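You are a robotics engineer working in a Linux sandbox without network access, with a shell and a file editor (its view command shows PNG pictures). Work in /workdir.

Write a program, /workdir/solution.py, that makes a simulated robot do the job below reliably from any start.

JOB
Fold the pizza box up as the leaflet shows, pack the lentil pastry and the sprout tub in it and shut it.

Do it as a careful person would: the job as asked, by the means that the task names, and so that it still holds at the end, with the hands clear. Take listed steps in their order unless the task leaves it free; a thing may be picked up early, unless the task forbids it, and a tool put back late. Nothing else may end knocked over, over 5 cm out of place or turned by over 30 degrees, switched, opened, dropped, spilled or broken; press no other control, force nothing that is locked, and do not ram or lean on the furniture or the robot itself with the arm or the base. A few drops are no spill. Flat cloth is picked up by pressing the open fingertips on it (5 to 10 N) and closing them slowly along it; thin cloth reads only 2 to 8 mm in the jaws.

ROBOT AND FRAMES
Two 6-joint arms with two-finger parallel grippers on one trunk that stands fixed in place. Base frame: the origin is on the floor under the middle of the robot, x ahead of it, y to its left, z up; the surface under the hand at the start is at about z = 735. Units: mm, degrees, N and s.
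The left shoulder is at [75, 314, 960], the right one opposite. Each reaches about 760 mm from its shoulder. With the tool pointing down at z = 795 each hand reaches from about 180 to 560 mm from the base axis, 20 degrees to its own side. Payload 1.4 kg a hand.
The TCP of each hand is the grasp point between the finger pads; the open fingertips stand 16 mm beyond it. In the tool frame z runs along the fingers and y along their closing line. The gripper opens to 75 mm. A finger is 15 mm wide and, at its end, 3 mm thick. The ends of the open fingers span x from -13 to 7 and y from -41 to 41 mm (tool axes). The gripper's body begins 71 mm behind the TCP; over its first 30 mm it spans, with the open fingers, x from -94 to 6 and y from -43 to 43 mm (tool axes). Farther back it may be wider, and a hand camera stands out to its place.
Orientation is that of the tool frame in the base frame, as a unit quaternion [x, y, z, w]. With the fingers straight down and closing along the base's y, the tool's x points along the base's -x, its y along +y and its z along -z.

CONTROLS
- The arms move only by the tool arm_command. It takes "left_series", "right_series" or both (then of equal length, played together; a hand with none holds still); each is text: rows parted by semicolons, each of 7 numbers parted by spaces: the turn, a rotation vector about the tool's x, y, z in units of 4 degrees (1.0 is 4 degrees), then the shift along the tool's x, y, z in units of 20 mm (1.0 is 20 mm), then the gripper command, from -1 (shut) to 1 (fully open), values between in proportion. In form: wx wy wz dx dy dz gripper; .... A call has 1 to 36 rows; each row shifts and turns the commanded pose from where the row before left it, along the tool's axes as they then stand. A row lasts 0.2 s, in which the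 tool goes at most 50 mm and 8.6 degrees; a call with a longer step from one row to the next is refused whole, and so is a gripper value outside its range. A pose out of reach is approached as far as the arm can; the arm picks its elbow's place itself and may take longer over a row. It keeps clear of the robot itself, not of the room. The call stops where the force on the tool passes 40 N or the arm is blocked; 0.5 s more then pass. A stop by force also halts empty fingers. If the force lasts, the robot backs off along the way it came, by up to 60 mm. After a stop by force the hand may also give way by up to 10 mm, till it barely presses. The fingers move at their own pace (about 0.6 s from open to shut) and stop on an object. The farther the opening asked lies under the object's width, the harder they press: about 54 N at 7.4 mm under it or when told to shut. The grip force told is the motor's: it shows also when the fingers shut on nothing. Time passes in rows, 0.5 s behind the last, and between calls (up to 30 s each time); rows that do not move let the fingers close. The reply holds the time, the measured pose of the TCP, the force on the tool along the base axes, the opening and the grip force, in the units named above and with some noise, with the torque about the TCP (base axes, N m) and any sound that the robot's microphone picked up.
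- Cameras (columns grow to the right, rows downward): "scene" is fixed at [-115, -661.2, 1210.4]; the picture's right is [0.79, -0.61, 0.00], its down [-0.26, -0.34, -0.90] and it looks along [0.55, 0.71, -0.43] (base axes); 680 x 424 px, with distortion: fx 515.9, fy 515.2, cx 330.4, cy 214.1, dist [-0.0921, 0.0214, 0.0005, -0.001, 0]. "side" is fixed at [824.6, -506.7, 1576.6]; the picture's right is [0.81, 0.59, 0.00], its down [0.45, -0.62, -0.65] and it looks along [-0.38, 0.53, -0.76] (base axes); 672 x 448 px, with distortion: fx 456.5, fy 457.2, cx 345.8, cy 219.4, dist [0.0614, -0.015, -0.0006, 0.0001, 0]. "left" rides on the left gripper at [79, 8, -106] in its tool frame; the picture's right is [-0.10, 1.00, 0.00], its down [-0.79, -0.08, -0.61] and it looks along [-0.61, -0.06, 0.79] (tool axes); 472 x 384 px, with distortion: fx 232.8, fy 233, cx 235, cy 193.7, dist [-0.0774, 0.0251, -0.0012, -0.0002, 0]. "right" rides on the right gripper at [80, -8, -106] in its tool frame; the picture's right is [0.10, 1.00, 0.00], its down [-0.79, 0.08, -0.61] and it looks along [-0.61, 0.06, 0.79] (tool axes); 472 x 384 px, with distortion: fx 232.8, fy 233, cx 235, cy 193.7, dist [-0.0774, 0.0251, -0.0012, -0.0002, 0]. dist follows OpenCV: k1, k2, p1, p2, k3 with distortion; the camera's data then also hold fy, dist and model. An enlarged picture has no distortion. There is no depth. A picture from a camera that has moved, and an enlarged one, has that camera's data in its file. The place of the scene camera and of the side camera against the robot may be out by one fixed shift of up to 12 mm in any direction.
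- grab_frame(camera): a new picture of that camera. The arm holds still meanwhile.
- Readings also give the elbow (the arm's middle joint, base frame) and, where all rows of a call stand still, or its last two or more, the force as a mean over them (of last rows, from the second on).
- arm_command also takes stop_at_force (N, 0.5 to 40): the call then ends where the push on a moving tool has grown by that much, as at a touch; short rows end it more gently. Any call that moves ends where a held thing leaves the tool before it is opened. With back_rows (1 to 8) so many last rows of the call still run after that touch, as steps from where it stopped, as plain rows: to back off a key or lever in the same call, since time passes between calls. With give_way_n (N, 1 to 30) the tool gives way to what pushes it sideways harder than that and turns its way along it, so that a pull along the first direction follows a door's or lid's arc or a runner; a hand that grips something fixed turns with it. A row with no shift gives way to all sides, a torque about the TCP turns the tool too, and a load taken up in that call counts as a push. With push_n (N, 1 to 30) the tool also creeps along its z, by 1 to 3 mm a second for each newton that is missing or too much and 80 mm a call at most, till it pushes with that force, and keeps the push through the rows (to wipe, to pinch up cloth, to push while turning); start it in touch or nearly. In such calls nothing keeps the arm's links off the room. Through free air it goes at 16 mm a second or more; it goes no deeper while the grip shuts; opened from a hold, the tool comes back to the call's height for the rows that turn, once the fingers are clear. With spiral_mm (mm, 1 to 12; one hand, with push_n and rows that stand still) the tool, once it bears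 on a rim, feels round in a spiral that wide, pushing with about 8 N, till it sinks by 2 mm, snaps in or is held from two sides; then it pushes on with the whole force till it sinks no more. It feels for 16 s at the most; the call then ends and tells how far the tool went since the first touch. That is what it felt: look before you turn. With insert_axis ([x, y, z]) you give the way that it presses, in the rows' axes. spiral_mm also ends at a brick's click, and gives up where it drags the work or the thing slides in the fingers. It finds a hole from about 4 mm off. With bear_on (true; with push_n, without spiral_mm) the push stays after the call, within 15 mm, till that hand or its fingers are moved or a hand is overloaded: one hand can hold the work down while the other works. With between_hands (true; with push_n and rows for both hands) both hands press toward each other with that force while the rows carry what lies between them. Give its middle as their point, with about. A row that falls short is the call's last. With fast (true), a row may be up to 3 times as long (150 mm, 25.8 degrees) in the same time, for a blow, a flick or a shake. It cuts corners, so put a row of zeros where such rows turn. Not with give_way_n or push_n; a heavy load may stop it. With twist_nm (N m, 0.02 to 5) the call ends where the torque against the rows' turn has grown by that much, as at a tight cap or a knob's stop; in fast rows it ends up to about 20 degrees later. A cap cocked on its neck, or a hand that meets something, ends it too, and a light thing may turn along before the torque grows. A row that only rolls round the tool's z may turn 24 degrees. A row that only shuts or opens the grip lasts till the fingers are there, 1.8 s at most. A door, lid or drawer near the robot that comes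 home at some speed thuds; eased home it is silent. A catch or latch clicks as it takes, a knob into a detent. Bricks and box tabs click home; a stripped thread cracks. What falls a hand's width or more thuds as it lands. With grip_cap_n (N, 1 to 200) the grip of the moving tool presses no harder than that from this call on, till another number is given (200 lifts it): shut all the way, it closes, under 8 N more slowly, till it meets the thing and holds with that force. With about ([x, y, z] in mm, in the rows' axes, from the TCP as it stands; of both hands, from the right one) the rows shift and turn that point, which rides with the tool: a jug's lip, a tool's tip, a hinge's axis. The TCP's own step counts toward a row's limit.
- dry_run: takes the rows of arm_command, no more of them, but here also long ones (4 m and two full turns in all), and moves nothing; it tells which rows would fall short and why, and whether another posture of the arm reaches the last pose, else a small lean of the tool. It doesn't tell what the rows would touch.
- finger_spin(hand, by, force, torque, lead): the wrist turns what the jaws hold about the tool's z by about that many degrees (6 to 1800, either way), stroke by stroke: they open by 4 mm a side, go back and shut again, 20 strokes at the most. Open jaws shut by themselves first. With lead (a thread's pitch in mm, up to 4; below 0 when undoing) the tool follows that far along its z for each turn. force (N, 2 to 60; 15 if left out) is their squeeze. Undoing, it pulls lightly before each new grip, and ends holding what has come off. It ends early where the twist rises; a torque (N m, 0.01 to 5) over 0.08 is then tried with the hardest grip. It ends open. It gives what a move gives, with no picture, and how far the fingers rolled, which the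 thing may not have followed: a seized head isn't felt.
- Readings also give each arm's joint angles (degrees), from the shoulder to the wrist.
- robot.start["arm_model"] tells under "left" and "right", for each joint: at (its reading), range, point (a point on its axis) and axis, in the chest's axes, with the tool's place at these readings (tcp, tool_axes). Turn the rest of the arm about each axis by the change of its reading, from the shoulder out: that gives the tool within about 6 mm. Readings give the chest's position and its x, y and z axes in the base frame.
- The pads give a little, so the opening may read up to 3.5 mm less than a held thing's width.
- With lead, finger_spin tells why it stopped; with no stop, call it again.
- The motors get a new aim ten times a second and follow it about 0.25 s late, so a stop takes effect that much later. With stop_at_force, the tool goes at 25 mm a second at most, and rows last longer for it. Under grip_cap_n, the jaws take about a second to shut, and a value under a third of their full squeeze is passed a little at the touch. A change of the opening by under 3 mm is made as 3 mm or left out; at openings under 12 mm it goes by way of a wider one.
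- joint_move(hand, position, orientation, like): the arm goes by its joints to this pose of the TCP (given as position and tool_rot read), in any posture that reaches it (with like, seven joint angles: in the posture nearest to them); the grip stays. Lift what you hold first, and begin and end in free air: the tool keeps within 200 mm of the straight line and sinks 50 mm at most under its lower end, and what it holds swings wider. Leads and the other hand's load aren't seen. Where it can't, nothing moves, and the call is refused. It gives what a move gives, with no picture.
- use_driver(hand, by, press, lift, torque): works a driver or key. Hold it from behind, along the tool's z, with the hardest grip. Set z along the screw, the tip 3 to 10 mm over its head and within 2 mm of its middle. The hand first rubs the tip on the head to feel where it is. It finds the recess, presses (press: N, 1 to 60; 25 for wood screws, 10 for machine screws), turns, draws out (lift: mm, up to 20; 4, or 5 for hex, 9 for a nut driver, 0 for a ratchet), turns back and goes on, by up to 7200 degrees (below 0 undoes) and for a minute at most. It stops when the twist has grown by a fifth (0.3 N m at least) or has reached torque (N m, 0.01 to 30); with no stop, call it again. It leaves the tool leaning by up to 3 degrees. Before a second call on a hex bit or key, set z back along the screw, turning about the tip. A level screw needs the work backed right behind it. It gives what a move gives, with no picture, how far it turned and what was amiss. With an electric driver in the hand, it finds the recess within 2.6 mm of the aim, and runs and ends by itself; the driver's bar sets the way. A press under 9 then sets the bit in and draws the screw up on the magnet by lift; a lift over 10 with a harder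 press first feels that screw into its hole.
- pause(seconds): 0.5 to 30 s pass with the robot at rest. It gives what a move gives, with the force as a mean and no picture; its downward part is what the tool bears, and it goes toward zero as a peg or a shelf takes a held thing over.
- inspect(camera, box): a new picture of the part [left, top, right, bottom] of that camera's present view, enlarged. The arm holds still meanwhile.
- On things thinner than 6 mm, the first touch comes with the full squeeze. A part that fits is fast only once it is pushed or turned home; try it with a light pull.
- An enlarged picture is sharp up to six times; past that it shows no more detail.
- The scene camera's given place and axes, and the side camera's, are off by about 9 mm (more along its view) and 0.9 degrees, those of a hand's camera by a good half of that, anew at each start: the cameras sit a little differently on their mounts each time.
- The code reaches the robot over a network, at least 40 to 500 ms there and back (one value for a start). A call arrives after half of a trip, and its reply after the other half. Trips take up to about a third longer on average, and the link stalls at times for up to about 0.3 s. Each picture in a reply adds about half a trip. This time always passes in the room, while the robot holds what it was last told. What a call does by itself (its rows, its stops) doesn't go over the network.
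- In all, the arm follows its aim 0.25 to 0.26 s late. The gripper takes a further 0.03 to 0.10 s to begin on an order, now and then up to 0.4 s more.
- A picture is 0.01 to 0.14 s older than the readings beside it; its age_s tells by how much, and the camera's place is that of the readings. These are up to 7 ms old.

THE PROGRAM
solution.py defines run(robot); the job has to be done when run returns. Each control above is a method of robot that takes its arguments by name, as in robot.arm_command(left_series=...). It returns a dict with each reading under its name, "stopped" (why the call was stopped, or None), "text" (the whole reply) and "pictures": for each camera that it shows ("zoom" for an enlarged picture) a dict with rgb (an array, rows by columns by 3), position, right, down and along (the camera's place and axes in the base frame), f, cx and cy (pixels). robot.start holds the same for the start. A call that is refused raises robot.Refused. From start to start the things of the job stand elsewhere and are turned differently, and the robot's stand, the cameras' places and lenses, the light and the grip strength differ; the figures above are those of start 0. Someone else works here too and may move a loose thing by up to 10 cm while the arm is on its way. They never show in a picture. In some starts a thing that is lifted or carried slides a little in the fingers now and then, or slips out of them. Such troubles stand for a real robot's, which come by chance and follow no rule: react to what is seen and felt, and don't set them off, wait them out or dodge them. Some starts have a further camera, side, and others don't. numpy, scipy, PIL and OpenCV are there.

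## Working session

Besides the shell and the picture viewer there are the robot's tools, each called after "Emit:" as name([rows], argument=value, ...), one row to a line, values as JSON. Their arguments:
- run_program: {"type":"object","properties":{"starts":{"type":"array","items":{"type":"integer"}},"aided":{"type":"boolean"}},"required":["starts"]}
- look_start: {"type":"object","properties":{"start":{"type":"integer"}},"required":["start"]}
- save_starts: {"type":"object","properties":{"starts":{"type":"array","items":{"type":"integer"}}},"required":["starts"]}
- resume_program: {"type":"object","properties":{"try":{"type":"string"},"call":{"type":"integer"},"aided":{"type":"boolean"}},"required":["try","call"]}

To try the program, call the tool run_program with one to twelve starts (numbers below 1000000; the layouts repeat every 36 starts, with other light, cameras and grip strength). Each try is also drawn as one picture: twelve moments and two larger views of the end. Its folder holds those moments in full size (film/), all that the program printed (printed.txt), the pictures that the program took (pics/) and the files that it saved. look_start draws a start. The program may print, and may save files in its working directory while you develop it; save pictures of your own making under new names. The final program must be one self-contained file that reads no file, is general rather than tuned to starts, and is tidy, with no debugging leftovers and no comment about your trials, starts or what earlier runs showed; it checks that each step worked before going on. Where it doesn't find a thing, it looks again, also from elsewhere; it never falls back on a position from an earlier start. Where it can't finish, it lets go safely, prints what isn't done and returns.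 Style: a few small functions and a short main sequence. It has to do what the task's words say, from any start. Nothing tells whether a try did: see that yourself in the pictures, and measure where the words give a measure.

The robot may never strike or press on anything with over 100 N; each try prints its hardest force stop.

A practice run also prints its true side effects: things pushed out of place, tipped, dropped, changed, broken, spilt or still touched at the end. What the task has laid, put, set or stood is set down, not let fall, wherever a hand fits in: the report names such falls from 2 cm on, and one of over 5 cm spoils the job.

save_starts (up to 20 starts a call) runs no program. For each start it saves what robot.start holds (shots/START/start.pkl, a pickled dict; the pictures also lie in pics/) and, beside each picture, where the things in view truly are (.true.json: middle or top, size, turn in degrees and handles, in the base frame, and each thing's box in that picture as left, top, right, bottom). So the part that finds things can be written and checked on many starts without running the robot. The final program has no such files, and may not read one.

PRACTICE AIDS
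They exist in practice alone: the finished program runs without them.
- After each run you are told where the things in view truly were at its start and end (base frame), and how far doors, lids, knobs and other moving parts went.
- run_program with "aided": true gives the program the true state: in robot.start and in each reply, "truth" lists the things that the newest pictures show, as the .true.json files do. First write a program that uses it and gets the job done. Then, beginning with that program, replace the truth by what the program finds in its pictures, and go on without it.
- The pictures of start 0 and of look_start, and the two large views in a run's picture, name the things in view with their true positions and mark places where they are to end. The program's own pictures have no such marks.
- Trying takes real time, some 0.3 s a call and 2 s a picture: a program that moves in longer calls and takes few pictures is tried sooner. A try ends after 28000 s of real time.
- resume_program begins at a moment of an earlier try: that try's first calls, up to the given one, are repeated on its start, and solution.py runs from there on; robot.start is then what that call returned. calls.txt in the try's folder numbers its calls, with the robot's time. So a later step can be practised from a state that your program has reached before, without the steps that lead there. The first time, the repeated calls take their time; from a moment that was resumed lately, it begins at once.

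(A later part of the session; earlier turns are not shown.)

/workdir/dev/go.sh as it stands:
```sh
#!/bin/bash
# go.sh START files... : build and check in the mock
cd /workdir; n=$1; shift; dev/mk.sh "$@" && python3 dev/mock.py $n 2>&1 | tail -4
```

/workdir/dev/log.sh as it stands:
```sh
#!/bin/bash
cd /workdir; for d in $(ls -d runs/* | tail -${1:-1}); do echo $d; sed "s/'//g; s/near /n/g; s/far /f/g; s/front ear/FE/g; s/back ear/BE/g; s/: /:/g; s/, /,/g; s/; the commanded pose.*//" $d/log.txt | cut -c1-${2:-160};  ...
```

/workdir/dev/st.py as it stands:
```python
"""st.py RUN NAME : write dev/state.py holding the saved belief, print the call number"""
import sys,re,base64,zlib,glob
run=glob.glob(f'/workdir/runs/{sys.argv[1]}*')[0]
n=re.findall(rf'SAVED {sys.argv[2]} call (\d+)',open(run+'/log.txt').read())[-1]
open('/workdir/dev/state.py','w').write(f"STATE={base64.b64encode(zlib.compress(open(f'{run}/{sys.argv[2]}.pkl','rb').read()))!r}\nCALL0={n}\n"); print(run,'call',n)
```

```bash
cd /workdir; cat src/d_vision.py src/e_fit.py dev/dlib.py; cat dev/go.sh dev/log.sh dev/mk.sh dev/st.py dev/state.py
```

```text
# ---------------------------------------------------------------- pictures

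class View:
    """One picture with its camera's data."""

    def __init__(self, name, picture):
        self.name = name
        self.rgb = cv2.GaussianBlur(picture["rgb"].astype(np.float32), (0, 0), 0.7)
        self.size = np.array(self.rgb.shape[1::-1])
        axes = np.column_stack([picture[k] for k in ("right", "down", "along")])
        self.pose = pose(Rotation.from_matrix(axes).as_matrix(), picture["position"])
        self.focal = np.array([picture["f"], picture.get("fy", picture["f"])])
        self.centre = np.array([picture["cx"], picture["cy"]])
        self.dist = np.array(picture.get("dist", np.zeros(5)), float)

    def pixels(self, points):
        """Where points, given in the camera's frame, fall in the picture."""
        n = points[..., :2] / np.maximum(points[..., 2:], 1e-3)
        x, y = n[..., :1], n[..., 1:]
        r2 = np.minimum(x * x + y * y, 3.0)
        k1, k2, p1, p2, k3 = self.dist
        skew = np.concatenate([2 * p1 * x * y + p2 * (r2 + 2 * x * x), p1 * (r2 + 2 * y * y) + 2 * p2 * x * y], -1)
        return (n * (1 + k1 * r2 + k2 * r2 ** 2 + k3 * r2 ** 3) + skew) * self.focal + self.centre

    def shows(self, points, border=3):
        uv = self.pixels(points)
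        return (points[..., 2] > 15) & (uv >= border).all(-1) & (uv < self.size - border).all(-1)

    def colours(self, uv):
        uv = uv.astype(np.float32)
        return cv2.remap(self.rgb, uv[..., 0], uv[..., 1], cv2.INTER_LINEAR, borderMode=cv2.BORDER_REPLICATE)


def outline_samples(step=5.0):
    """Points along the cut edges of the blank: panel, place, outward way."""
    outlines = [np.float32(panel[3]) for panel in PANELS.values()]
    found = []
    for k, outline in enumerate(outlines):
        for a, b in zip(outline, np.roll(outline, -1, 0)):
            out = np.sign(cv2.contourArea(outline, True)) * unit(b - a)[::-1] * (1, -1)
            count = int(np.linalg.norm(b - a) / step)
            for p in (a + (b - a) * (i + 0.5) / count for i in range(count)):
                if all(cv2.pointPolygonTest(o, tuple(map(float, p + out)), False) < 0 for o in outlines):
                    found.append((k, *p, *out))
    for x in np.r_[-63:-30:5, 33:66:5]:
        found += [(0, x, 82.3, 0, 1), (0, x, 87.0, 0, -1)]
    found = np.array(found)
    return found[:, 0].astype(int), found[:, 1:3], found[:, 3:]


EDGE_PANEL, EDGE_POINT, EDGE_OUT = outline_samples()


# ---------------------------------------------------------------- fitting the box to a picture

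FINGERTIPS = np.array([[5.7, -40.0, 16.5], [5.7, 40.0, 16.5]])
HULLS = [cv2.convexHull(np.float32(panel[3]))[:, 0].astype(float) for panel in PANELS.values()]


def lineage(name):
    return [] if name == "base" else [name] + lineage(PANELS[name][0])


CARRIES = np.array([[crease in lineage(name) for crease in CREASES] for name in PANELS])


def card_hits(poses, eye, points):
    """For each panel and each ray from the eye through a point: how far along the ray (1 is the point) they meet."""
    hits = np.full((len(poses), len(points)), np.inf)
    for k, (T, hull) in enumerate(zip(poses, HULLS)):
        a, b = apply(inv(T), eye), apply(inv(T), points)
        share = (CARD / 2 - a[2]) / (b[:, 2] - a[2] + 1e-9)
        p = a[:2] + share[:, None] * (b[:, :2] - a[:2])
        sides, to = np.roll(hull, -1, 0) - hull, p[:, None] - hull
        inside = (sides[:, 0] * to[..., 1] - sides[:, 1] * to[..., 0] >= 0).all(1)
        hits[k, inside & (share > 0)] = share[inside & (share > 0)]
    return hits


def edge_points(belief, view):
    """The card's edge points in the camera's frame, with their outward ways, and which of them are in view."""
    poses = np.array(list(panel_poses(belief.angles()).values()))
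    seen = inv(belief.camera(view)) @ belief.box()
    eye = inv(seen)[:3, 3]
    T = poses[EDGE_PANEL]
    normal, out = T[:, :3, 2], np.einsum("nij,nj->ni", T[:, :3, :2], EDGE_OUT)
    middle = np.einsum("nij,nj->ni", T[:, :3, :2], EDGE_POINT) + T[:, :3, 3] + normal * CARD / 2
    points = middle + normal * np.sign(((eye - middle) * normal).sum(1, keepdims=True)) * CARD / 2
    hits = card_hits(poses, eye, points)
    hits[EDGE_PANEL, np.arange(len(points))] = np.inf
    free = (hits.min(0) > 1) & view.shows(apply(seen, points))
    return poses, seen, points, out, np.cross(out, normal), free


def fit_box(belief, view, reach=(24, 24, 16, 12, 8, 5, 3, 3)):
    """Correct the belief so that the card's edges lie on those of the picture."""
    x0, P0 = belief.x.copy(), belief.P.copy()
    parts = ["box"] + [name for name in belief.at if name.startswith(view.name)]
    miss, J, step, i = np.zeros(0), np.zeros((0, len(x0))), np.zeros(len(x0)), np.zeros(0, int)
    for far in reach:
        poses, seen, points, out, along, free = edge_points(belief, view)
        if free.sum() < 10:
            break
        i = np.flatnonzero(free)
        uv = view.pixels(apply(seen, points[i]))
        slope = np.stack([view.pixels(apply(seen, points[i] + d * 0.01)) - uv for d in np.eye(3)], -1) / 0.01
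        across = unit(np.einsum("nij,nj->ni", slope, along[i]))[:, ::-1] * (1, -1)
        across *= np.sign((np.einsum("nij,nj->ni", slope, out[i]) * across).sum(1, keepdims=True))
        pull = np.einsum("ni,nij->nj", across, slope)
        offsets = np.arange(-far - 1, far + 1.01, 0.5)
        colour = view.colours(uv[:, None] + across[:, None] * offsets[:, None])
        blue = colour[..., 2]
        score = (blue[:, :-4] - blue[:, 4:]) / (blue[:, :-4] + 20)
        black = colour.max(-1) < 45
        wide = cv2.dilate(cv2.erode(black.astype(np.uint8), np.ones((1, min(13, 2 * far)))), np.ones((1, 25)))
        score[wide[:, 2:-2] > 0] = 0
        offsets = offsets[2:-2]
        k = np.clip(np.argmax(score * np.exp(-0.5 * (offsets / far) ** 2), 1), 1, len(offsets) - 2)
        a, b, c = (score[np.arange(len(i)), k + d] for d in (-1, 0, 1))
        miss = offsets[k] + 0.5 * np.clip(0.5 * (a - c) / np.minimum(a - 2 * b + c, -1e-6), -1, 1)
        good = b > 0.12

        def moved():
            D = inv(seen) @ inv(belief.camera(view)) @ belief.box()
            return np.r_[D[:3, 3], np.radians(rotvec(D[:3, :3]))]

        J = np.c_[pull, np.cross(points[i], pull)] @ belief.slopes(moved, parts)
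        for j, name in enumerate(CREASES):
            _, point, way, _ = PANELS[name]
            swing = np.cross(poses[j + 1, :3, :3] @ np.cross(way, Z), points[i] - apply(poses[j + 1], (*point, CARD / 2)))
            J[:, belief.at[name][0]] = np.radians((swing * pull).sum(1)) * CARRIES[EDGE_PANEL[i], j]
        J, miss, i = J[good], miss[good], i[good]
        miss, step = miss + J @ (belief.x - x0), belief.x - x0
        for round_ in range(10):
            left = miss - J @ step
            weight = 1 / (1 + (left / max(0.7, far * 0.6 * 0.75 ** round_)) ** 2) ** 2 / max(1.5, far) ** 2
            P = np.linalg.solve(np.eye(len(x0)) + P0 @ (J.T * weight) @ J, P0)
            step = P @ J.T @ (weight * miss)
        belief.x, belief.P = x0 + step, (P + P.T) / 2
    return np.abs(miss - J @ step), i


def fingertip(view, near, half):
    """The top of the dark finger that stands near this pixel, or None."""
    corner = np.maximum(np.round(near).astype(int) - half, 0)
    patch = view.rgb[corner[1]:corner[1] + 2 * half, corner[0]:corner[0] + 2 * half].mean(-1)
    dark, light = np.percentile(patch, 5), np.median(patch[:half // 2])
    blobs = cv2.connectedComponents(np.uint8(patch < (dark + light) / 2))[1]
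    finger = np.bincount(blobs[-1], minlength=2)[1:].argmax() + 1
    rows, columns = np.nonzero(blobs == finger)
    if light < dark + 35 or len(rows) < 20 or rows.min() == 0:
        return None
    return corner + (columns[rows < rows.min() + half / 12].mean(), rows.min() - 0.5)


def find_mount(belief, hand, views):
    """Learn how the hand's camera sits from where these pictures show the open fingertips."""
    def expected():
        return views[0].pixels(apply(inv(belief.mount(hand)), FINGERTIPS)).ravel()

    found = [[fingertip(view, near, 60) for view in views] for near in expected().reshape(2, 2)]
    found = [[tip for tip in tips if tip is not None] for tips in found]
    if not all(found):
        return False
    tips = [sorted(tips, key=lambda tip: tip[1])[len(tips) // 2] for tips in found]
    belief.correct(belief.slopes(expected, [hand + " mount"]), np.ravel(tips) - expected(), 1.0)
    return True
# development helpers (appended to experiments)
import json, pickle, time
from PIL import Image
np.set_printoptions(precision=1,suppress=True,linewidth=200)
DOWN=np.diag([-1.,1,-1])
def read(r,h): return pose(Rotation.from_quat(r[h+'_tool_rot']).as_matrix(),r[h+'_position'])
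def drows(A,B,g,step=30,tn=7,n=None):
    D=inv(A)@B
    w=Rotation.from_matrix(D[:3,:3]).as_rotvec()
    n=n or max(1,int(np.ceil(max(np.linalg.norm(D[:3,3])/step,np.degrees(np.linalg.norm(w))/tn))))
    return [list(np.degrees(w/n)/4)+list(Rotation.from_rotvec(w*i/n).as_matrix().T@D[:3,3]/n/20)+[g] for i in range(n)]
def txt(rs): return '; '.join(' '.join(f'{v:.5f}' for v in r) for r in rs)
NAMES={'pizza box right side':'near','pizza box left side':'far','pizza box right front ear':'near front ear','pizza box left front ear':'far front ear','pizza box right back ear':'near back ear','pizza box left back ear':'far back ear','pizza box front wall':'front','pizza box wall top':'top','pizza box inner wall':'inner','pizza box back wall':'back','pizza box lid':'lid','pizza box lid flap':'flap','pizza box right lid wing':'near wing','pizza box left lid wing':'far wing'}
def truth(r):
    T={t['name']:t for t in r.get('truth') or []}
    out={NAMES[k]:t['now'] for k,t in T.items() if k in NAMES}
    b=T.get('pizza box')
    box=None
    if b: box=[b['centre'][0],b['centre'][1],(b['yaw']%360)-180,b['centre'][2],b['tilt']]
    return box,out
def overlay(belief,view,sc=1):
    poses,seen,points,out,along,free=edge_points(belief,view)
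    im=cv2.resize(np.uint8(view.rgb),None,fx=sc,fy=sc,interpolation=cv2.INTER_CUBIC)
    for p in view.pixels(apply(seen,points[free])): cv2.circle(im,tuple(np.round((p+.5)*sc-.5).astype(int)),1 if sc>1 else 0,(255,0,0),-1)
    return im
def tool_at(rig,p,z,x,tip=(0,0,16)):
    """true pose: tool point `tip` at box point p, fingers along z, camera side toward x (box frame)"""
    z=unit(z); x=unit(np.asarray(x,float)-z*(z@x))
    R=np.column_stack([x,np.cross(z,x),z])
    return rig.belief.box()@pose(R,np.asarray(p,float)-R@tip)
def zoom(rig,cam,p,mm=150):
    v=rig.fixed[cam]
    P=apply(inv(rig.belief.camera(v))@rig.belief.box(),p); uv=v.pixels(P); h=mm*v.focal[0]/P[2]
    b=[max(0,uv[0]-h),max(0,uv[1]-h*.63),min(v.size[0],uv[0]+h),min(v.size[1],uv[1]+h*.63)]
    r=rig.robot.inspect(camera=cam,box=[int(x) for x in b]); return r
def show(rig,tag,p=(0,0,20),mm=170,cams=('scene','side')):
    A={};box=None
    for cam in cams:
        r=zoom(rig,cam,p,mm); b,a=truth(r); A.update(a); box=b or box
    print(tag,box and [round(v) for v in box],{k:round(v) for k,v in A.items() if abs(v)>=2.5}); return box,A
def where(rig,h,tag='',tip=(0,0,16)):
    B=inv(rig.belief.box())
    print('  ',tag,h,'tip',apply(B@rig.tool(h),tip),'told',apply(B@rig.told(h),tip),'F',B[:3,:3]@rig.force(h),'open',rig.now[h+'_opening'],rig.now['stopped'] or '',[l for l in rig.now['text'].split('\n') if 'sound' in l or 'heard' in l] or '')
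def save(rig,name):
    fx={c:dict(position=v.pose[:3,3],right=v.pose[:3,0],down=v.pose[:3,1],along=v.pose[:3,2],f=v.focal[0],fy=v.focal[1],cx=v.centre[0],cy=v.centre[1],dist=v.dist,size=v.size) for c,v in rig.fixed.items()}
    extra={k:v for k,v in rig.__dict__.items() if k not in ('robot','now','belief','fixed')}
    pickle.dump((rig.belief.x,rig.belief.P,extra,fx),open(name+'.pkl','wb')); print('SAVED',name,'call',rig.robot.n+CALL0)
CALL0=0
def calibrate(rig):
    b=rig.belief; rig.fixed={c:View(c,p) for c,p in rig.robot.start['pictures'].items() if c not in HANDS}
    box,_=truth(rig.robot.start); b.expect('box',box[:3],[.5,.5,.4])
    for h in ('right','left'):
        sg=1 if h=='right' else -1; V=[];Zs=[]
        for k,(p,z,x) in enumerate((((-30,-40*sg,140),(0,0,-1),(-1,-.5*sg,0)),((-20,-40*sg,90),(.3,.3*sg,-1),(-1,.3*sg,0)),((-30,-30*sg,110),(-.2,.3*sg,-1),(-.3,-sg,0)))):
            rig.go(h,[leaned(rig,h,tool_at(rig,p,z,x))]); Zs.append(rig.picture(h,(125, 90, 345, 255))); V.append(rig.picture(h))
        ok=find_mount(b,h,Zs); out=[]
        for v in V:
            b.expect(h+' slack',0,SLACK); res,i=fit_box(b,v,(40,30,24,24,16,12,8,5,3,3)); out.append('%d/%d'%((res<1.2).sum(),len(res)))
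        print(h,ok,b[h+' mount'],out,b[h+' joints'],b[h+' base'])
        rig.park(h)
import builtins
_LOG=open('log.txt','w')
def print(*a,**k): builtins.print(*a,**k,file=_LOG,flush=True)
def leaned(rig,h,T,room=6,tip=(0,0,16)):
    p=apply(T,tip); ax=np.cross(unit((p-arm_base(h)[1])*(1,1,0)),Z)
    for a in range(0,60,2):
        U=about(p,turn(ax,a))@T
        if rig.belief.reading(h,U)[1]>=room: return U
    raise Trouble('no lean')

class Spy:
    def __init__(s,robot): s.r=robot; s.start=robot.start; s.Refused=robot.Refused; s.n=0; s.f=open('spy.txt','w'); s.raw=open('raw.pkl','wb'); s.rig=None
    def __getattr__(s,name):
        def f(**kw):
            s.n+=1; r=getattr(s.r,name)(**kw)
            keep=[l for l in r['text'].split('\n') if not l.startswith(('chest','left_','right_','t:','left joints','right joints'))]
            builtins.print(s.n,name,{k:(v.count(';')+1 if k.endswith('series') else v) for k,v in kw.items()},r.get('t'),[(h[0],r[h+'_position'],r[h+'_force'],r[h+'_opening']) for h in HANDS if h+'_series' in kw and name!='dry_run'],keep if name not in ('grab_frame','inspect') else '',file=s.f,flush=True)
            keep=[l for l in keep if l and not l.startswith('stops so far')]
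            if name in ('arm_command','pause') and keep: print('   #',s.n,' | '.join(keep)[:200])
            if name=='arm_command' and s.rig is not None: pickle.dump((dict(s.rig.aim),{k:v for k,v in r.items() if k not in ('truth','pictures')},kw),s.raw); s.raw.flush()
            return r
        return f
def resume(robot):
    import base64,zlib
    rig=Rig(Spy(robot)); rig.belief.x,rig.belief.P,extra,fx=pickle.loads(zlib.decompress(base64.b64decode(STATE))); rig.__dict__.update(extra); rig.robot.rig=rig
    rig.fixed={c:View(c,{**d,'rgb':np.zeros((d['size'][1],d['size'][0],3),np.uint8)}) for c,d in fx.items()}
    return rig
def tips(rig,h,tag=''):
    B=inv(rig.belief.box()); o=rig.now[h+'_opening']; T=B@rig.tool(h)
    print('  ',tag,h,apply(T,(0,-o/2,16)),apply(T,(0,o/2,16)),'o',o,'g',rig.now[h+'_grasp_force'],'F',(B[:3,:3]@rig.force(h)).round(),'lag',(apply(B@rig.told(h),(0,0,16))-apply(T,(0,0,16))).round())

def sync(rig,tag,p=(0,0,20),mm=250,cams=('scene',)):
    box,A=show(rig,tag,p,mm,cams)
    if box: rig.belief.expect('box',box[:3],[.5,.5,.4])
    for k,v in A.items(): rig.belief.expect(k,v,.1)
< truncated lines 265-297 >
...09eyzwijZ5vUntUEWCDaXjtE6LM9bDx5+i7UixKuHuG2XDUXQYHbdvAPdCvijbMcTi2+0mgcrsNNSP9zjiqPky4JNcacWw+sWodoYGeGZlerdl2GomPfKI4fvYcais1EGIakkLAfwGeB/AZwG8P/mnww4K/Efxq4D8CPwn4A0DvDfrdv3rM/+jrQC8F+pf1rhu4j+B8gXrZKWe7MujwGaU21DyODj+N1A5Jv1IdL8e28ylZb/ye48yifUsKXR/x/O/cMmHRNZybQmu3f6oI2f55pfCWLgw7rM0ksBZX4rOT+jIiZAxSflhNNSUVjWl2idh3/fHD3VzbeI7ucMPRc3RefrKVODc0feDd3rs4lzadqt0jHSe8bPMUMPFEhH5Quo+CPz4esOPb1AUPfMhfUIhZUxZn3LeT5+3QQW0Ux/K23DqD2ajkhs027kbpP38Y+xh4I9mXGo2CB1Ow/tTvBp2YdLT7kaPTvA8fcvqS7StMWCFuW5nxA0a6SH6nbIbkbgKdWhoePD8liWi5FjgZG5Rxq/zn2Zsp+3DUgiZzf4ojyg99ms7WYokNGl4Y0iofxTIG2dF9Qafw6bFnHNbL+jibOWJYZ58kBl4Q8F+A5wF8BvDbg3/6rx/2P/5G8KuB/wj8JOAPAL036HdBjwn6OtBLrXfdQP8C9xGcL1AvlPtUlHd/eIz8naw/vp4IQVWvw85doWrFb79VvHRYe4f1+Xb/6VKrxtpzJ8fpYuLREq9Epd7rSDymE1urGpyBRLl3ZSbYZOP9325mvBI1xV+fHrPNlIlBn3SCXjtqv0TWnPXKnafSsGnLXUP6k4H/3Pv2sqrRYViGdUJbR6AcZ2Zm6Rr238b1Ny2w9T/3VId0gGSupg7m1imhqPPTQG51G78lcx3CfvLMP2KUXhNWh0faC8UcUMde7fumlpG41FTta1VhLLqkdm6mcN4LWzWIsCZ76SGrMfHxygIN1Be60f5bmjqyiYkwZL3IgxpPZbNxakjjk72jqf68HPjR4ID2sosBMrQ2UtKL0MFeQlG9F0PEsXitScIC7xGsudxGo52ljLeUbnj5gI0DA18KeEHAfwGeB/AZwG8P/mnww4K/Efxq4D8CPwn4A0DvDfpd0GOCvm696wb6Xehf4D6C8wXqRYo/SVBa5xN6WHbhgtnFn+jgrlnT1plVlPvq7K6BqBs4euCu3ZZHDag3Y4jfU6AGG19vlxvhDsKytxyyNGKz8Gy96mgtVxa2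//BFL2/iEu41GNnOR5GEGE1PXpK5UYPPNIXFd9xOw1LUrLvsZzPw6duxOSZF4dh+v3fSvZfFaDv1mtj0r/vovlZO7nSUIbJyPRAW3enxz3klpEJq+SKON4YVMZnKuLN4evqXTBrm0qfXOnOqAZ2KJcb5Hr3AykpGRpt/2mAfIW7NW9Th+Kf1uHBSjhcec1Pt+fpP/zp54sGtZnpDzMJ0nSNisx3yiWmvbz2gi07EO3+5+TkO50bdGzYKvYGM1XiY99FfQmXhtuKKWu7ItGFf5dFXV1DQO429L/4YIOCRAV8KeEHAfwGeB/AZwG8P/mnww4K/Efxq4D8CPwn4A0DvDfpd0GOud93A+wj6Xehf4D6C8wXqxaai9GSK+gFFi2mX/W8l+RW3Pf4o28vwC7cmHCia8+pEVuERMnEez7DtZ+3BOL4B7BkVEjBumo0Ds7KUBJmbsPDFb2Xp95IRA/3B9tVjAzjp6sY7usKTuCylRX++vAtzP3CX2pXRjef/TCjf/NaEHpxc01Q7XYrSYhZ/RZQ04Al53UCPnYHY+8EUbxtKQlLddEVqJWmYWAvoyWeyRzMHHowFVDaiNOkW4pHDMKakZuqRf/odJRk+9t24YIMOqs/RxJSUok3lNhz2k6motQ2/Epn9px5OB+auNASiRmoJx4Y7UfgPc8Hxy8JemLKgWTJNphZldmGmgbUS3M0aF+o7FIPDeTtT+GqSsKNBvqnX93TcGHLQZ792AAZ+HfDIgC8FvCDgvwDPA/gM4LcH/zT4YcHfCH418B+BnwT8AaD3Bv3uetcNvKfhfQT9LvQvcB/B+QL1crb36NOwoQOKhp0XPBhXlxHl3engX5zDyFE14unyqzHc6+20deR0A9rQllYT9bAMiyu8V7kcUIcXrQT31JhkoJAl4V3BNMuYb/73TNloM+a6lzRT4lqK82pauK97VuGIVy+ZtFoGUece5w1CkXXoynE6zpt7n+Izr/TKHNz8cMC7OXajuHvo1Sk6Nq1jD/CdM6sbntvboWdn97WXljaiW2PLq4FpY7jzLouNgdEM8pltYd5tFoOiDkULPo8tRULH6vXUnqeisR0uYR+3hCKW5fp07tOB6LWb8SHyShRWf5p82/eYF67XkafICq1FwuGSSE6jFI991d0cdzkWT6scyC4Sv4fFpWoGwvn+6bvlXWJihQP/8g6BXwc8MuBLAS8I+C/A8wA+A/jtwT8NfljwN4JfDfxH4CcBfwDovde7bmD+Au9peB9Bvwv9C9xHcL5AvTivhiy2IEnFcGZ6vgnLVrQt7pY7Y1MHWuEX+Nkn04m02W430fwuxFYBo0OdeU24NUKgaXfkPWyw6CQjsbECqX5N/KHh/Bl3m0y6JYdFIxnBkKDVJw34IHszA+PvZGwtlFq8ZqmLexIoHp1lP4Ho70Wob7tpiq3EEym4t51FhW/Y4s8VK+Lc6hrus1mW+LWnnF7wvDFWXx5XXvKLQdpaY/0KC4n4897Y34UqQdhnxTrz7oAKducQsHvWdAD7PCxqmrfbisS0M4I/a2/Fjt3WWXHL3Kg4fo/xLsYdaIm/mxXHGOIrjQE9BQb6iKJdNowpcC9a3secUGKjjD7Vb6x5ukMFzVd9qSjjEf3LxwTeIfDrgEcGfCngBQH/BXgewGcAvz34p8EPC/5G8KuB/wj8JOAPWO+6gXkdzF/gPQ3vI+h3oX+B+wjOF6iX3vuTKj4i39Cav/fOFH8/LMBW4aq0Nx7VnwroVWAIxsyWfo5rZBoapnIVP60ZgJdfzjjvMKxFHEIlOXaHG/HMyWsVrmdL0Imd051RB0twhpW/SJB9BmbnYQrW2meI5189sSxgD0Z9Anf5Xgiqo9jGGErBATOsHD61eszaEhmWjGf/zNmHzXTzlHbWhmIDlZ+MTqaF6IXZGZoAjTK8+Jpd1fCQBL5OvHnZ+tMFv5Vk/6y92wKfai21+XXnOJZQYx1lbVLGbyO23397WwedCPRuFiXlUa1d7nbaYj88yc4cMhzugvSeqgtwjJxB7wYeDinNmqLH3Zal3NetkV/pvawjc0oIeKrAxwTeIfDrgEcGfCngBQH/BXgewGcAvz34p8EPC/5G8KuB/wj8JOtdNzDfhXkdzF/gPQ3vI+h3oX+B+wjOF6iXtztNfcqufUWHQ2yUPiWm4TfGS5/qK6/ggep08ePsV1GAG/fm03bGiKuGLcY/MBo/2Zpq11rshZRNFxSuHK5Bv1/cyre464w6/vnvt5wVjI40DIh1ZlzBZe7NH5suBGC5ag/6WEVVXDuVY3mIPIf41Z4981k0xty6L87ox/Mi2dNLie+Gr6LNOwuRI8rCuZuPKJZK56OqG8zSNzPk8K2nliKDkQ4o6UBTjrSHEVoRCKq9YXcUKd6g5bb6Jo/u04XOPgnT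xAfnfkdPtEthI/3wVHcndxSvXtZaUH0RS7Fd7F7k1sYz2jvntu0+i2dMxS66sJvhraJFt1yK5DDwd4GnCnxM4B0Cvw54ZMCXAl4Q8F+A5wF8BvDbg38a/LDgbwS/GviP1rtuYB8A812Y18H8Bd7T8D6Cfhf6F7iP4HyBevk6bUDTcnkYPRg9TdVdcBOdEtWRlimPQnYSb5+Fc8SgsN4jc+crqhC6c/XiyytuOLOOM+aGTBKe/SlzR/G8OZ7YZ/+RPJ+CC+Qkzalf3sJN1ZrJvo/0sWo6p0tRjyK+7kmZKft8L6L1DHWN/MCIxvTyE4d/SKDSp3EvaluN0FCCxhnGWh+c0uXq7/AiCLkVUw0ZfHXASU0mjhxCqqhzxDRcyOgwylm+oG9aTaCI/V3fKjloUVR9iuUhDgEsoSxdmMJJjS3e9b5I2q2K6GpyIpJYlPCkVWN+6CALLo6a7B8WEcNan8IjtN+I43OPxZiNlygx8JqBvws8VeBjAu8Q+HXAIwO+FPCCgP8CPA/gM4DfHvzT4IcFfyP41da7bmB/BPsAmO/CvA7mL/CehvcR9LvQv8B9BOcL1It7jtgzBZ8yRF45on1P+yIK7GJ987HYA/dz7hV/er4Ih0ZfovW7XoptNtGwXo91wg/oOiY/uSZh8u5o+S2q24ihPPTWHZpAZJ9fNixXY4hFk2xMJbT48cgn9OHbDWmUGb/jJh3nITzunDf0PXMj6qDxU6bYa4qeVDQXzK5exfnuSmudj4ORXVX1HpvqffhUuu7c+Jo68p02YzXQPoQ4ppxoL0QKoFODBvs9ebcj8Uu3FneZCuHsrRXfPKW34hujh+6sYh2U3XtLuElBHUsdtS1jSRXBQdlh+olmkpiV6cGaaK4cPop/hNAtsmHgewOvGfi7wFMFPibwDv/y6/7DIwO+FPCCgP8CPA/gM4DfHvzT4IcFf+N61w3sG2F/BPsAmO/CvA7mL/CehvcR9LvQv8B9BOcL1MsOdQ8+jcpy1DpJsb/u/Ck0dyx8aPhWPv6jXlpBt1SKHtS6+5av+uBfjBNaaaVJaCq77u4bFIdu5E1QX/3ojJovRnVOi1jjZzn3qBK2iGA+e1q/8WlFxBJg3TYsooItKLmHt3bRo9Rf5y/uL7VF5KHPGWzfb+J4SquVR4Ix6NLCcOPKIj1mb7owFDh3Gt0t/Ex+kVBGYcc8z8s+EEOK25yntufyociOefkdtw7guQHH7KKLO/DBdyhc67IxknvuFpdnexpbZtxv/ZknhUND7pSoVxGYPbcztMlADWeKM/k0VfBi4MED3xt4zcDfBZ4q8DGBdwj8OuCRAV8KeEHAfwGeB/AZwG8P/mnww6533cB+GvaNsD+CfQDMd2FeB/MXeE/D+wj6Xehf4D6C8wXq5cfFuJusvvmI55NuAi7PQYy31H9v04tB0e17R8I1/dHi4OaAqCY/xBTlfLp6fww+0sZUxprniu/rdjm4Rmij8udlpyWdWsjFE4yV25OFsXhm8guzjQfQ0S17DkqMtZO/8h0NLcV1cOJw66fnYu7If7qsc4u+N57mm3nQ91sJK2+n3fqWSgFrII0dw1IiuKhKkJph/xpZwIGOW/Mx4uVE5tC3IZzo46wKm/ZdGnRb2olPL+kodqSbLHVRUEAv7h/O1t7Ei/p4CVepu3tQ/N4vtHu+SaCewTMU+5QYEOQHAA8e+N7Aawb+LvBUgY8JvEPg1wGPDPhSwAsC/gvwPIDPAH578E+vd92AngH207BvhP0R7ANgvgvzOpi/wHsa3kfQ70L/AvcRnC9QLx49vXyJD6bRtp59uk98i7FQQV/QqaJ4NNJHf+2ZZjyW2JglUnm5GyuEVDJY0l1ALVqfKiNPxmDKHxmS+yx0cXTH6ZuZgheRsPXtX85cTtg9gJHM41BErAqx85Z5cejBwx8BClbVeJDy013VxSco7XNzYGgRHyY9cr+1WwSgiDGxjc8UHZFj1xduRhEDJMyhYkNXoYXYM1gPlLGa4KBeLYv+f24ff57UHyYpoWiNdm2zVI4/Dnmk+06X2RzTpse0LsdcwKzTdsoONZdxhv7ewi3hJzHkTUB+APDgge8NvGbg7wJPFfiYwDsEfh3wyIAvBbwg4L8AzwP4DOC3X++6Af0L6BlgPw37RtgfwT4A5rswr4P5C7yn4X0E/S70L3AfwfkC9fKoK0itesMwEv4iGONcm428zx4ImY5+jS4dZSru64xDu281yvFVaKPdh2eeXs0JwGO7fG/Szx3Hgu4VgWPnDNEdptnB6iJDnHDRceCdIw9qseFy5CavIqsFobXbMpl4/KjIjMiRPETIDmaIPDbHUT8vS+xVdEDiLuZ35ruNEEcB01q4oyYyV3ooTPtHDr2VpRqtNdLE/N8rOcPvSOJPjd5Zwt5u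qPT6q3rtenvcyCv+bkr7JI7VLem+q62PHZ98UTjSYorFvAc7wj/JYsgngbwJyA8AHjzwvYHXDPxd4KkCHxN4h8CvAx4Z8KWAFwT8F+B5AJ9hvesG9FKgfwE9A+ynYd8I+yPYB8B8F+Z1MH+B9zS8j/72u//pX+A+gvMF6sVq1rjQYdcAurD/x9HNfNloWedBDuNjLxystiNVY0QdcRRZ6z3Mu4Br7IKqtRllcO8RftcEM1VEEasRZR+kiocskhfvGXIh7q0Bmzy+OKCjsU23+mOjsZSxkqbgP39OyItDwfs0tPBug/LJ7+P66FGV454NdUcRJdMTVz8/GUTrLa53P00Q2cjdai62lMY9GlO3est24Q7er8bVkWYohHFnUcEHPZy7I5KXwfcQzuVbvvleRhmH1Piu9XzRwFrnhem0xAQw5NlAPgnkTUB+APDgge8NvGbg7wJPFfiYwDsEfh3wyIAvBbygv/yX//A81rtuQF8HeinQv4CeAfbTsG+E/RHsA2C+C/M6mL/AexreR9DvQv8C9xGcL1AvAasrU+dfVaNqX3ph/n5vtPFGj2oahyZqqaypUXezx3enk+uLXsjgrzY7Omyn1VAHR0vNPYujOHOpUZziJz1K5rcqqMi7hPIPi84yz0Xj8ZzsJCe+28iuP64mt+Q4nnt5emEh5SzaLCoZuv+IOqK+cb5KtEMa2QzpfXt8XwixBY0t626UwVvvfFZhcdqNdx9V2mkqYo5OUWdmbrDXx/4K/n9QoizOvBUrmlemjLfGnxWWbzuG48SXGCYGBTDkH0GeDeSTQN4E5AcADx743sBrBv4u8FSBjwm8Q+DXAY8M+FLACwL+y3rXDegxQV8HeinQv4CeAfbTsG+E/RHsA2C+C/M6mL/AexreR9DvQv8C9xGcL1AvN0PYnD3r6hGjb/BgXIU/TrjNWcvd442Smyqmy5yPoGfXw7Ptz5zBz+hbDYulz6LFA5t5U+v34GdzDH6U56/gRyNnzTf4PEBRmnKTAslZOLdBdiHfjBOpnWDw1He2xcGPfsuLJuljfZHe/fv4lTHX6I9A728yOGT2pOT5WjXEczFlpHdFAmWz7xi6n3oZP2l9S7t50AYNm9ec5PM8hlaSB+Ua2XRR2OFCRXEXQ/RQ7HcfsVEGQV4W5B9Bng3kk0DeBOQHAA8e+N7Aawb+LvBUgY8JvEPg1wGPDPhSwAta77oB/S7oMUFfB3op0L+AngH207BvhP0R7ANgvgvzOpi/wHsa3kfQ70L/AvcRnC9QL8SjrEc034vQ3W8hGn5MukjgvfWE/7Ot//SJeteolsWw6YWOoqMHD6CTh4onNVSpMXPlsv2OLD0sUXatWS3eG6UtPcr6xhmIl8R65Yd3/PPO5ZprDzuphOdSzK8Zp0tggeDUihVnTpxdbfTGe9NW7PmIQ7fuxy7UtrbLzGsPHfKIm23UUtDEPVod7/RXFFEpx5T79wk+ZDwRv4P2jBiKfiPycVORJGLx9PJ192dGkK8GeVmQfwR5NpBPAnkTkB8APHjgewOvGfi7wFMFPibwDoFfBzwy4Eutd92A3hv0u6DHBH0d6KVA/wJ6BthPw74R9kewD4D5LszrYP4C72l4H0G/C/0L3EdwvkC98GbeeVkU1Iuq7u9+LHY5HR8afZ73MKMI3d/2sE0nJh8zPB9hFjDIR8dNqZz38HUiO/l2KgeqVXR9wDiH9SBVPXXy4JMe6WpcU32GoeE6RulVWd89yAzUp8O5kVs8HTUJbR9KepWIFB2X+sKoUrCenqjJu/JwLKbpH7Xh41Ok0bQq4CxXh1e6wg581k3CdpHPHp61zMWGErilzrcAq7oP7fiYH/A3jw/y1SAvC/KPIM8G8kkgbwLyA4AHD3xv4DUDfxd4qsDHBN4h8OuAR7bedQP+ANB7g34X9JigrwO9FOhfQM8A+2nYN8L+CPYBMN+FeR3MX+A9De8j6Hehf4H7CM4XqJdtBooNXfbDaFOOjCFVez9O73eU9WEtwFV51A9y5NPwJymdGW3LQmyaf2Lvi4M/8aew7V5jlCNYweR5a9bbDYpBHikhCwFZSMLU/JCCliWW8sFBv9saUNUFA7uCXwqIMuX1od6JZKwjqrDXWSEGXRUf57hnX4leud3vbIioxhyC93M0E8txVwfP2VdPM7HPjbgKBeIBTmaMtXNRMMeQ3wh5fJCvBnlZkH8EeTaQTwJ5E5AfADx44Hv/5TX/h78LPFXgYwLvEPh161034CcBfwDovUG/C3pM0NeBXgr0L6BngP007BthfwT7AJjvwrwO5i/wnob3EfS70L/AfQTnC9QLXZaIgGriDLLSzuArJwax5kV7jSPRoVjtjapAnthDFNduwZPlQ634fiEsvV/qK0L39A636Mwgz7CoaEPdHHzq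YFlOYUgAqpimGrNsqcK08sz7e2ucUe5KtoG4oi8iKHaSixcS8Rsamj8V+xoxg6CuSKJJLgo801V/I60MaQ3v5Y59egfldn5Nz9xfirY0Hd57YutFBHmfkN8IeXyQrwZ5WZB/BHk2kE8CeROQHwA8eOB7A68Z+LvAUwU+JvAO17tuwH8EfhLwB4DeG/S7oMcEfR3opUD/AnoG2E/DvhH2R7APgPkuzOtg/gLvaXgfQb8L/QvcR3C+QL0IBJulP6T7iv5wM7n/eXcXva9+TFp5ZuHxuPsfkhT6cUXCdr9Cq49o5uJjE1d96noH+c/plPtK0JSSkmZ7ZQrm1qY/s/SnFhsEBMt8Yg/HFCzbPxy9GI1lPfqU/3RFohMZsifHJAPxT46bdZdVHuMDR19PDHZm4M2/e69vZMrBzP0SUscH5bGYQrmu1azv33xYyPuE/EbI44N8NcjLgvwjyLOBfBLIm4D8AODBA98beM3A3wWeKvAx17tuwK8G/iPwk4A/APTeoN8FPSbo60AvBfoX0DPAfhr2jbA/gn0AzHdhXgfzF3hPw/sI+l3oX+A+gvMF6qVp+Hyi1upTpDvtTFu9rwIViI8qrkxgbCb/qqLmVDPa/22UP/x1G15s+HOjpvABOnn1zOltZ1IR8zzbVF1EIYp+XjK9kJuDVPXLQmvsr2H5Uffj312u48+WP3k91xpxSIJpydWD19Ch0cfWw2KxKJcrwcQh0wXtzc/bFS5VjChYyruTa+P+5glDPizkfUJ+I+TxQb4a5GVB/hHk2UA+CeRNQH4A8OCB7w28ZuDvAk91vesG/I3gVwP/EfhJwB8Aem/Q74IeE/R1oJcC/QvoGWA/DftG2B/BPgDmuzCvg/kLvKfhfQT9LvQvcB/B+QL10tKvlXd6Qx8avR+zTezGPCK5DpK3klew6/HdR/kc67GfxSid09RzdGcmQ+yeXjGiLnhQrpKbhaLYImM/UqcjDY4S3T/KebhfPM18oicQhV64pjQYEIclTD7RaLuRWOFC0Ljambv4rfOm9OkfudjBQCW23S4EDRmI3f/CWfo3fxryhCEfFvI+Ib8R8vggXw3ysiD/CPJsIJ8E8iYgPwB48MD3Bl4z8HfXu27ADwv+RvCrgf8I/CTgDwC9N+h3QY8J+jrQS4H+BfQMsJ+GfSPsj2AfAPNdmNfB/AXe0/A+gn4X+he4j+B8gXoxudGfrRx9QFHKzsp2MZ+rXkBbPHNZpxFFcMd9TSHbUb+Hd95jj1x0UJld/9XwILYQa6tMeXIY1a6Ypa9WNeJT0/sOWx7LwDfkzFUoRfPQZW3/InXvCTzOzCQv9a4L/1F73ZIi2o3FNj6QjmgNx7esZFjO4RgMeeWQPw15wpAPC3mfkN8IeXyQrwZ5WZB/BHk2kE8CeROQHwA8eOB7A695vesG/NPghwV/I/jVwH8EfhLwB4DeG/S7oMcEfR3opUD/AnoG2E/DvhH2R7APgPkuzOtg/gLvaXgfQb8L/QvcR3C+QL1wqZOLT49LKjb/5t86s2UWJ670TAXuH8E/xd9TNwf14d6P7lXzvt34cjnvmx83srCycofT+00kWj7GtpqnnIdyj/Hd5vizjK3viphIfhpE0Sfrcw8pPUM/U98FVl5rQ8/cahn7godQ2NURnPz86d98e8grh/xpyBOGfFjI+4T8Rsjjg3w1yMuC/CPIs4F8EsibgPwA4MED33u96wb89uCfBj8s+BvBrwb+I/CTgD8A9N6g3wU9JujrQC8F+hfQM8B+GvaNsD+CfQDMd2FeB/MXeE/D+wj6Xehf4D6C8wXqZYxpR1zAVSnF0x+uOFefb0RSy806zu2xuI+KPTk24zV6ktO1Z27vfeQzfOzFiucL/H1usL246BriFeT/uOL/CpvWS6qWF7/H7r9rLqsWN6An/h635+0wZvEMtn1A9xBRNgd3jBQmIhuG1UI3hhMY8u0hrxzypyFPGPJhIe8T8hshjw/y1SAvC/KPIM8G8kkgbwLyA4AHv951A3wG8NuDfxr8sOBvBL8a+I/ATwL+ANB7/9Xv/kePCfo60EuB/gX0DLCfhn0j7I9gHwDzXZjXwfwF3tPwPoJ+F/oXuI/gfIF6SbEQDUny/obeaUkGfok4jcKfp7JwTqUiylx/KluVm4j7z/eo3+apqP6o3xP99FuoQrcq7L7JE8xIzZEQ5tiAd4loNpe35KKmWTJyr0kxpjf7OfuVLxsNKmVW3Fg0QzG018+f7hfBZt0hJa4hxgjy7SGvHPKnIU8Y8mEh7xPyGyGPD/LVIC8L8o8gzwbySSBvAvID1rtugOcBfAbw24N/Gvyw4G8Evxr4j8BPAv4A0HuDfhf0mKCvA70U6F9AzwD7adg3wv4I9gEw34V5Hcxf4D0N7yPod6F/gfsIzheo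l6TN9taFB8bR9QjjD/1ckVh17oood2cSfvvMrNqJ3h/nXT8lI3vtBu4UGiYqDVIw7YUph96Eh6htmvtMbUs+5pg+Xd+TmYLEhlUqxyduIDstndkPVUYoVpNtPNFCHy17tHyIbNBDgXPfb8c8d/mbbw955ZA/DXnCkA8LeZ+Q3wh5fJCvBnlZkH8EeTaQTwJ5E+tdN8B/AZ4H8BnAbw/+afDDgr8R/GrgPwI/CfgDQO8N+l3QY4K+DvRSoH8BPQPsp2HfCPsj2AfAfBfmdTB/gfc0vI+g34X+Be4jOF+gXhjYr/uWznxFP827dcKzr+MQ0cdmLLqxaGBzsimfcTy+dZN1ANsW4k2ptNmKAk749erRk14G93C4s+BAZZgJtnAMMzzwIg4NqdMUdTZeRW8/rUmoX1kkN8lZZzu486L5BddNng8uYH0hbR6H63QI8u0hrxzypyFPGPJhIe8T8hshjw/y1SAvC/KPIM8G8knWu26AFwT8F+B5AJ8B/PbgnwY/LPgbwa8G/iPwk4A/APTeoN8FPSbo60Av9Vf/8h89A+ynYd8I+yPYB8B8F+Z1MH+B9zS8j6Dfhf4F7iM4X6Be2jq+zro4lyPinLDOlVJrbOrsmnnC4iyWCJEdj7+UjmcOMQ/L3ihHdvkXr576aIyDTTMtF+qTUdJZmxAXypuI6eyVuQwLd/SL+aiL86ICKp56nrvrsBweV6Ob8mL1Ql5PVgc8S3IICScasa2Dj/7m20NeOeRPQ54w5MNC3ifkN0IeH+SrQV4W5B9Bns161w3wpYAXBPwX4HkAnwH89uCfBj8s+BvBrwb+I/CTgD8A9N6g3wU9JujrQC8F+hfQM8B+GvaNsD+CfQDMd2FeB/MXeE/D+wj6Xehf4D6C8wXqRdfz9rLc73K0/9xgbiCPNIrIXkohvUvQo/d+rm3fC1Dx7SB+rlIf/OibjuA7rgQkc6lLxY4/Ef+K3CpnPOCGiwNap0wiuZHqfECYz2EhHFJE93FpyAIF6TVf9RL7RTKfS9e4bL9A/rhn73Rv2zwJ+faQVw7505AnDPmwkPcJ+Y2Qxwf5apCXBflH6103wCMDvhTwgoD/AjwP4DOA3x780+CHBX8j+NXAfwR+EvAHgN4b9LugxwR9HeilQP8CegbYT8O+EfZHsA+A+S7M62D+Au9peB9Bvwv9C9xHcL5AvRw8JUYmFxahEr1mdimmDPTD+dTyatU/9cn2PilcJQxz2E7sqzvmh3m+Pvo8R97EbVFd2Rf3OOODt28p2UrIYr0HnGop1p5oS+uzm1MuGTh3MfEjcVsaWcUH3y+S2INkxJ0Gl0QF0LavLomtSqoI8u0hrxzypyFPGPJhIe8T8hshjw/y1SAva73rBvh1wCP7y5f6Dy8I+C/A8wA+A/jtwT8NfljwN4JfDfxH4CcBfwDovUG/C3pM0NeBXgr0L6BngP007BthfwT7AJjvwrwO5i/wnob3EfS70L/AfQTnC9TLJgPKlR1vZ5B9dkzAEJsLGveeOTqqE4cvv8BvypatcOGOWB6qX++xeLMIA/spf5xdZWv985MFomHLETXIPo/1jUajY0/eRSfGbTLfjS4Sa98XWH7NzhL3LTvf3h2YIV41M5wI6ZXALS5Bsy1X92HIt4e8csifhjxhyIf9X71dezTUWRxHpMd2Gj0RYSk2ZS2nWRXulLQdpIdHIo/x/E0x1MycHkd6LFp57MqobNmk1qNEbUu1Za5WbbHa7FCpUwhHiY1kY0/FjhkfOWdp9x/7+8PjHvfO/d17/X73fr+fB/w+4d8IPz74q432uoHeIfTroEcGfSnoBUH/BXoe0GcA3x78afBhwW8EXw38I/BJwA8A3hv4XeAxga8DXgr4F+AZkJ9GvhH5I+QDEN9FvA7xF5yncT7Cfhf7F7yP8HzBenn2llVWHtxEZs4otGFJzhOp+7jGiMTfSJKX9oQKy05JyuzFCUX3t5PXD5Ldm71XEdfK0qQJzYTqhx+dErk/kpgLPBu0fQxo7aJIrxlWU6jQhrWkt20ybQ59YBKTYkinzbj+h2W1Pg08EO2VH3ddAn97+JXDfxp+wvCHhd8n/Bvhxzfa6wb6mNA7hH4d9MigLwW9IOi/QM8D+gzg24M/DT4s+I3gq4F/BD4J+AHAewO/Czwm8HXASwH/AjwD8tPINyJ/hHwA4ruI1yH+gvM0zkfY72L/gvcRni9YL94/8QyCzevJ68TkGseo00QludrFsE9ALC4sdy7WsSfupnPiL+9zJky8SUWdriPNqfW4eXhWDMmoWXhQo0Bqq2lYWx4VXmUbIj1wquuF1NZV6UhXbLMObcnfvSKwR5POn+CrWen2o4T9yYltL3yktvC3h185/KfhJwx/WPh9wr9xtNcN9FShjwm9Q+jXQY8M+lLQ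C4L+C/Q8oM8Avj340+DDgt8Ivhr4R+CTgB8AvDfwu8BjAl8HvBTwL8AzID+NfCPyR8gHIL6LeB3iLzhP43yE/S72L3gf4fmC9dKWa+1efvsS+XKj+xIzkw0kwybruQfDJfPSrOvKgvVJ2NnTfoUuXOqRxY5OMk8k3YWTJ6re0aMWxlqfaulq0EhnnzTz8kl0ReKkxXuuzKdzIxz2JdfNoc9qOhwWdV6TlD9zvTezSo3EXqy/pfVNz6C/PfzK4T8NP2H4w8Lvc7TXDfR3oacKfUzoHUK/Dnpk0JeCXhD0X6DnAX0G8O3BnwYfFvxG8NXAPwKfBPwA4L2B3wUeE/g64KWAfwGeAflp5BuRP0I+APFdxOsQf8F5Gucj7Hexf8H7CM8XrBfTrSfudrZcIzsXhxgFhoXRq1+46s33YRHrJ7cOTSvlUKMqXzfRMoaYqGcVZff0SgosuQnVHh2SCp+Pi6+atUmK3mlnK303neY757NLC1m0ImRsZ9ejM5LcGzvYU/c22h6bxdbOOl9nW76juIjqnhr0t4dfOfyn4Sf8f/nDQq8Z+rvQU4U+JvQOoV8HPTLoS0EvCPov0POAPgP49uBPgw8LfiP4auAfgU8CfgDw3sDvAo8JfB3wUsC/AM+A/DTyjcgfIR+A+C7idYPxl4HzNM5H2O9i/4L3EZ4vWC9VqVblu4/lE7FQ7L9LbJIwhssLE/f/oBoaFCwUMyqMmqNSjJhR3y9eJzZxVHZUdVSNFTOT4+z2dGvy/XS62+nGHN+151ZHk5t3Xvr4OWWT/Fz+y1ddQs7J36NqIqfHkI0LjfOc+tqJa9uNCw+/3EPuvrGfeO6+iGOwbpu9/9Jsqrs0bX+9cC/Jlm7wJrL2Yi+eVK1ckMj58ALokHc5QW0rL4T5cD8j2E/9x7e3UzdfV+M1zadp/OrdEeK+TBp7xS5x0xMhh1d221NZcIaGnvWpr+toJ5njG3Q51unkXVjqrlPXRSVXPZPTez/LJBXpDMeWfZzczPNaqSrrZ+N6PdZ0g//WT1GCenhEEJ/HD+kfXEaXUUoYKwjghnK3ilNkvbQb922a7Lq8jiOOlfWfMWLM/lEoEvVPi5ogIIgfJJ+hcRHhAp6QF84f5u7HxMjvXVPRh1hFH5m4EnmLrw5y+vsk+5QR6031rrkcZ/eCZBrXanv+Wk2UOPV3rWTbUfmYqwaGb/vQh+apt/pPdPiZHCz5XlOS/pBaXNjSvKW4jSomjBsaLhuFkWtH+7r80pMnpYxWpcYKs1Yyb65Av8DokaK2crBYMTTyG7oVpRiaBJXgHQPlwf2XZLA8YPvQ8izhYDn+3rL/Kt00UK4ayBMMt5jUFH0z2Wz6+vDjlIvUOCPu3JOWVPI296V0lT9n4PuawWyHYpgEvJ1BwzSmIvvlowQVnpU47itF2RiG5ezs7NAnu+RfHJVk9ePsWDkqiuZylN83K+pvN1C+AhirkUdRsXQ2l8jv73h8ifz+Hx7514k34hsvCzN8TpxSf/jzgahBdkf1T23rjkrk9exHrrdQUDbnjOk9+sby0PKVgXW0l/9XkvhQi3zWGKeR60X6He+ui3lM2DaFGmebm0gDf7Xdos8bFfVcFHN0u0J2Ne0b+N9YP6SwDYVeQwqPiQYKfYcUhm4eKAwYeXa/burUk4YXkEuzY1rXXkqiXAs383m5dnSBnU5rA/s9Vkfet03DT+wW2bRlDExbydBpEwnFZn8D7N+HbQ=='
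CALL0=26
```

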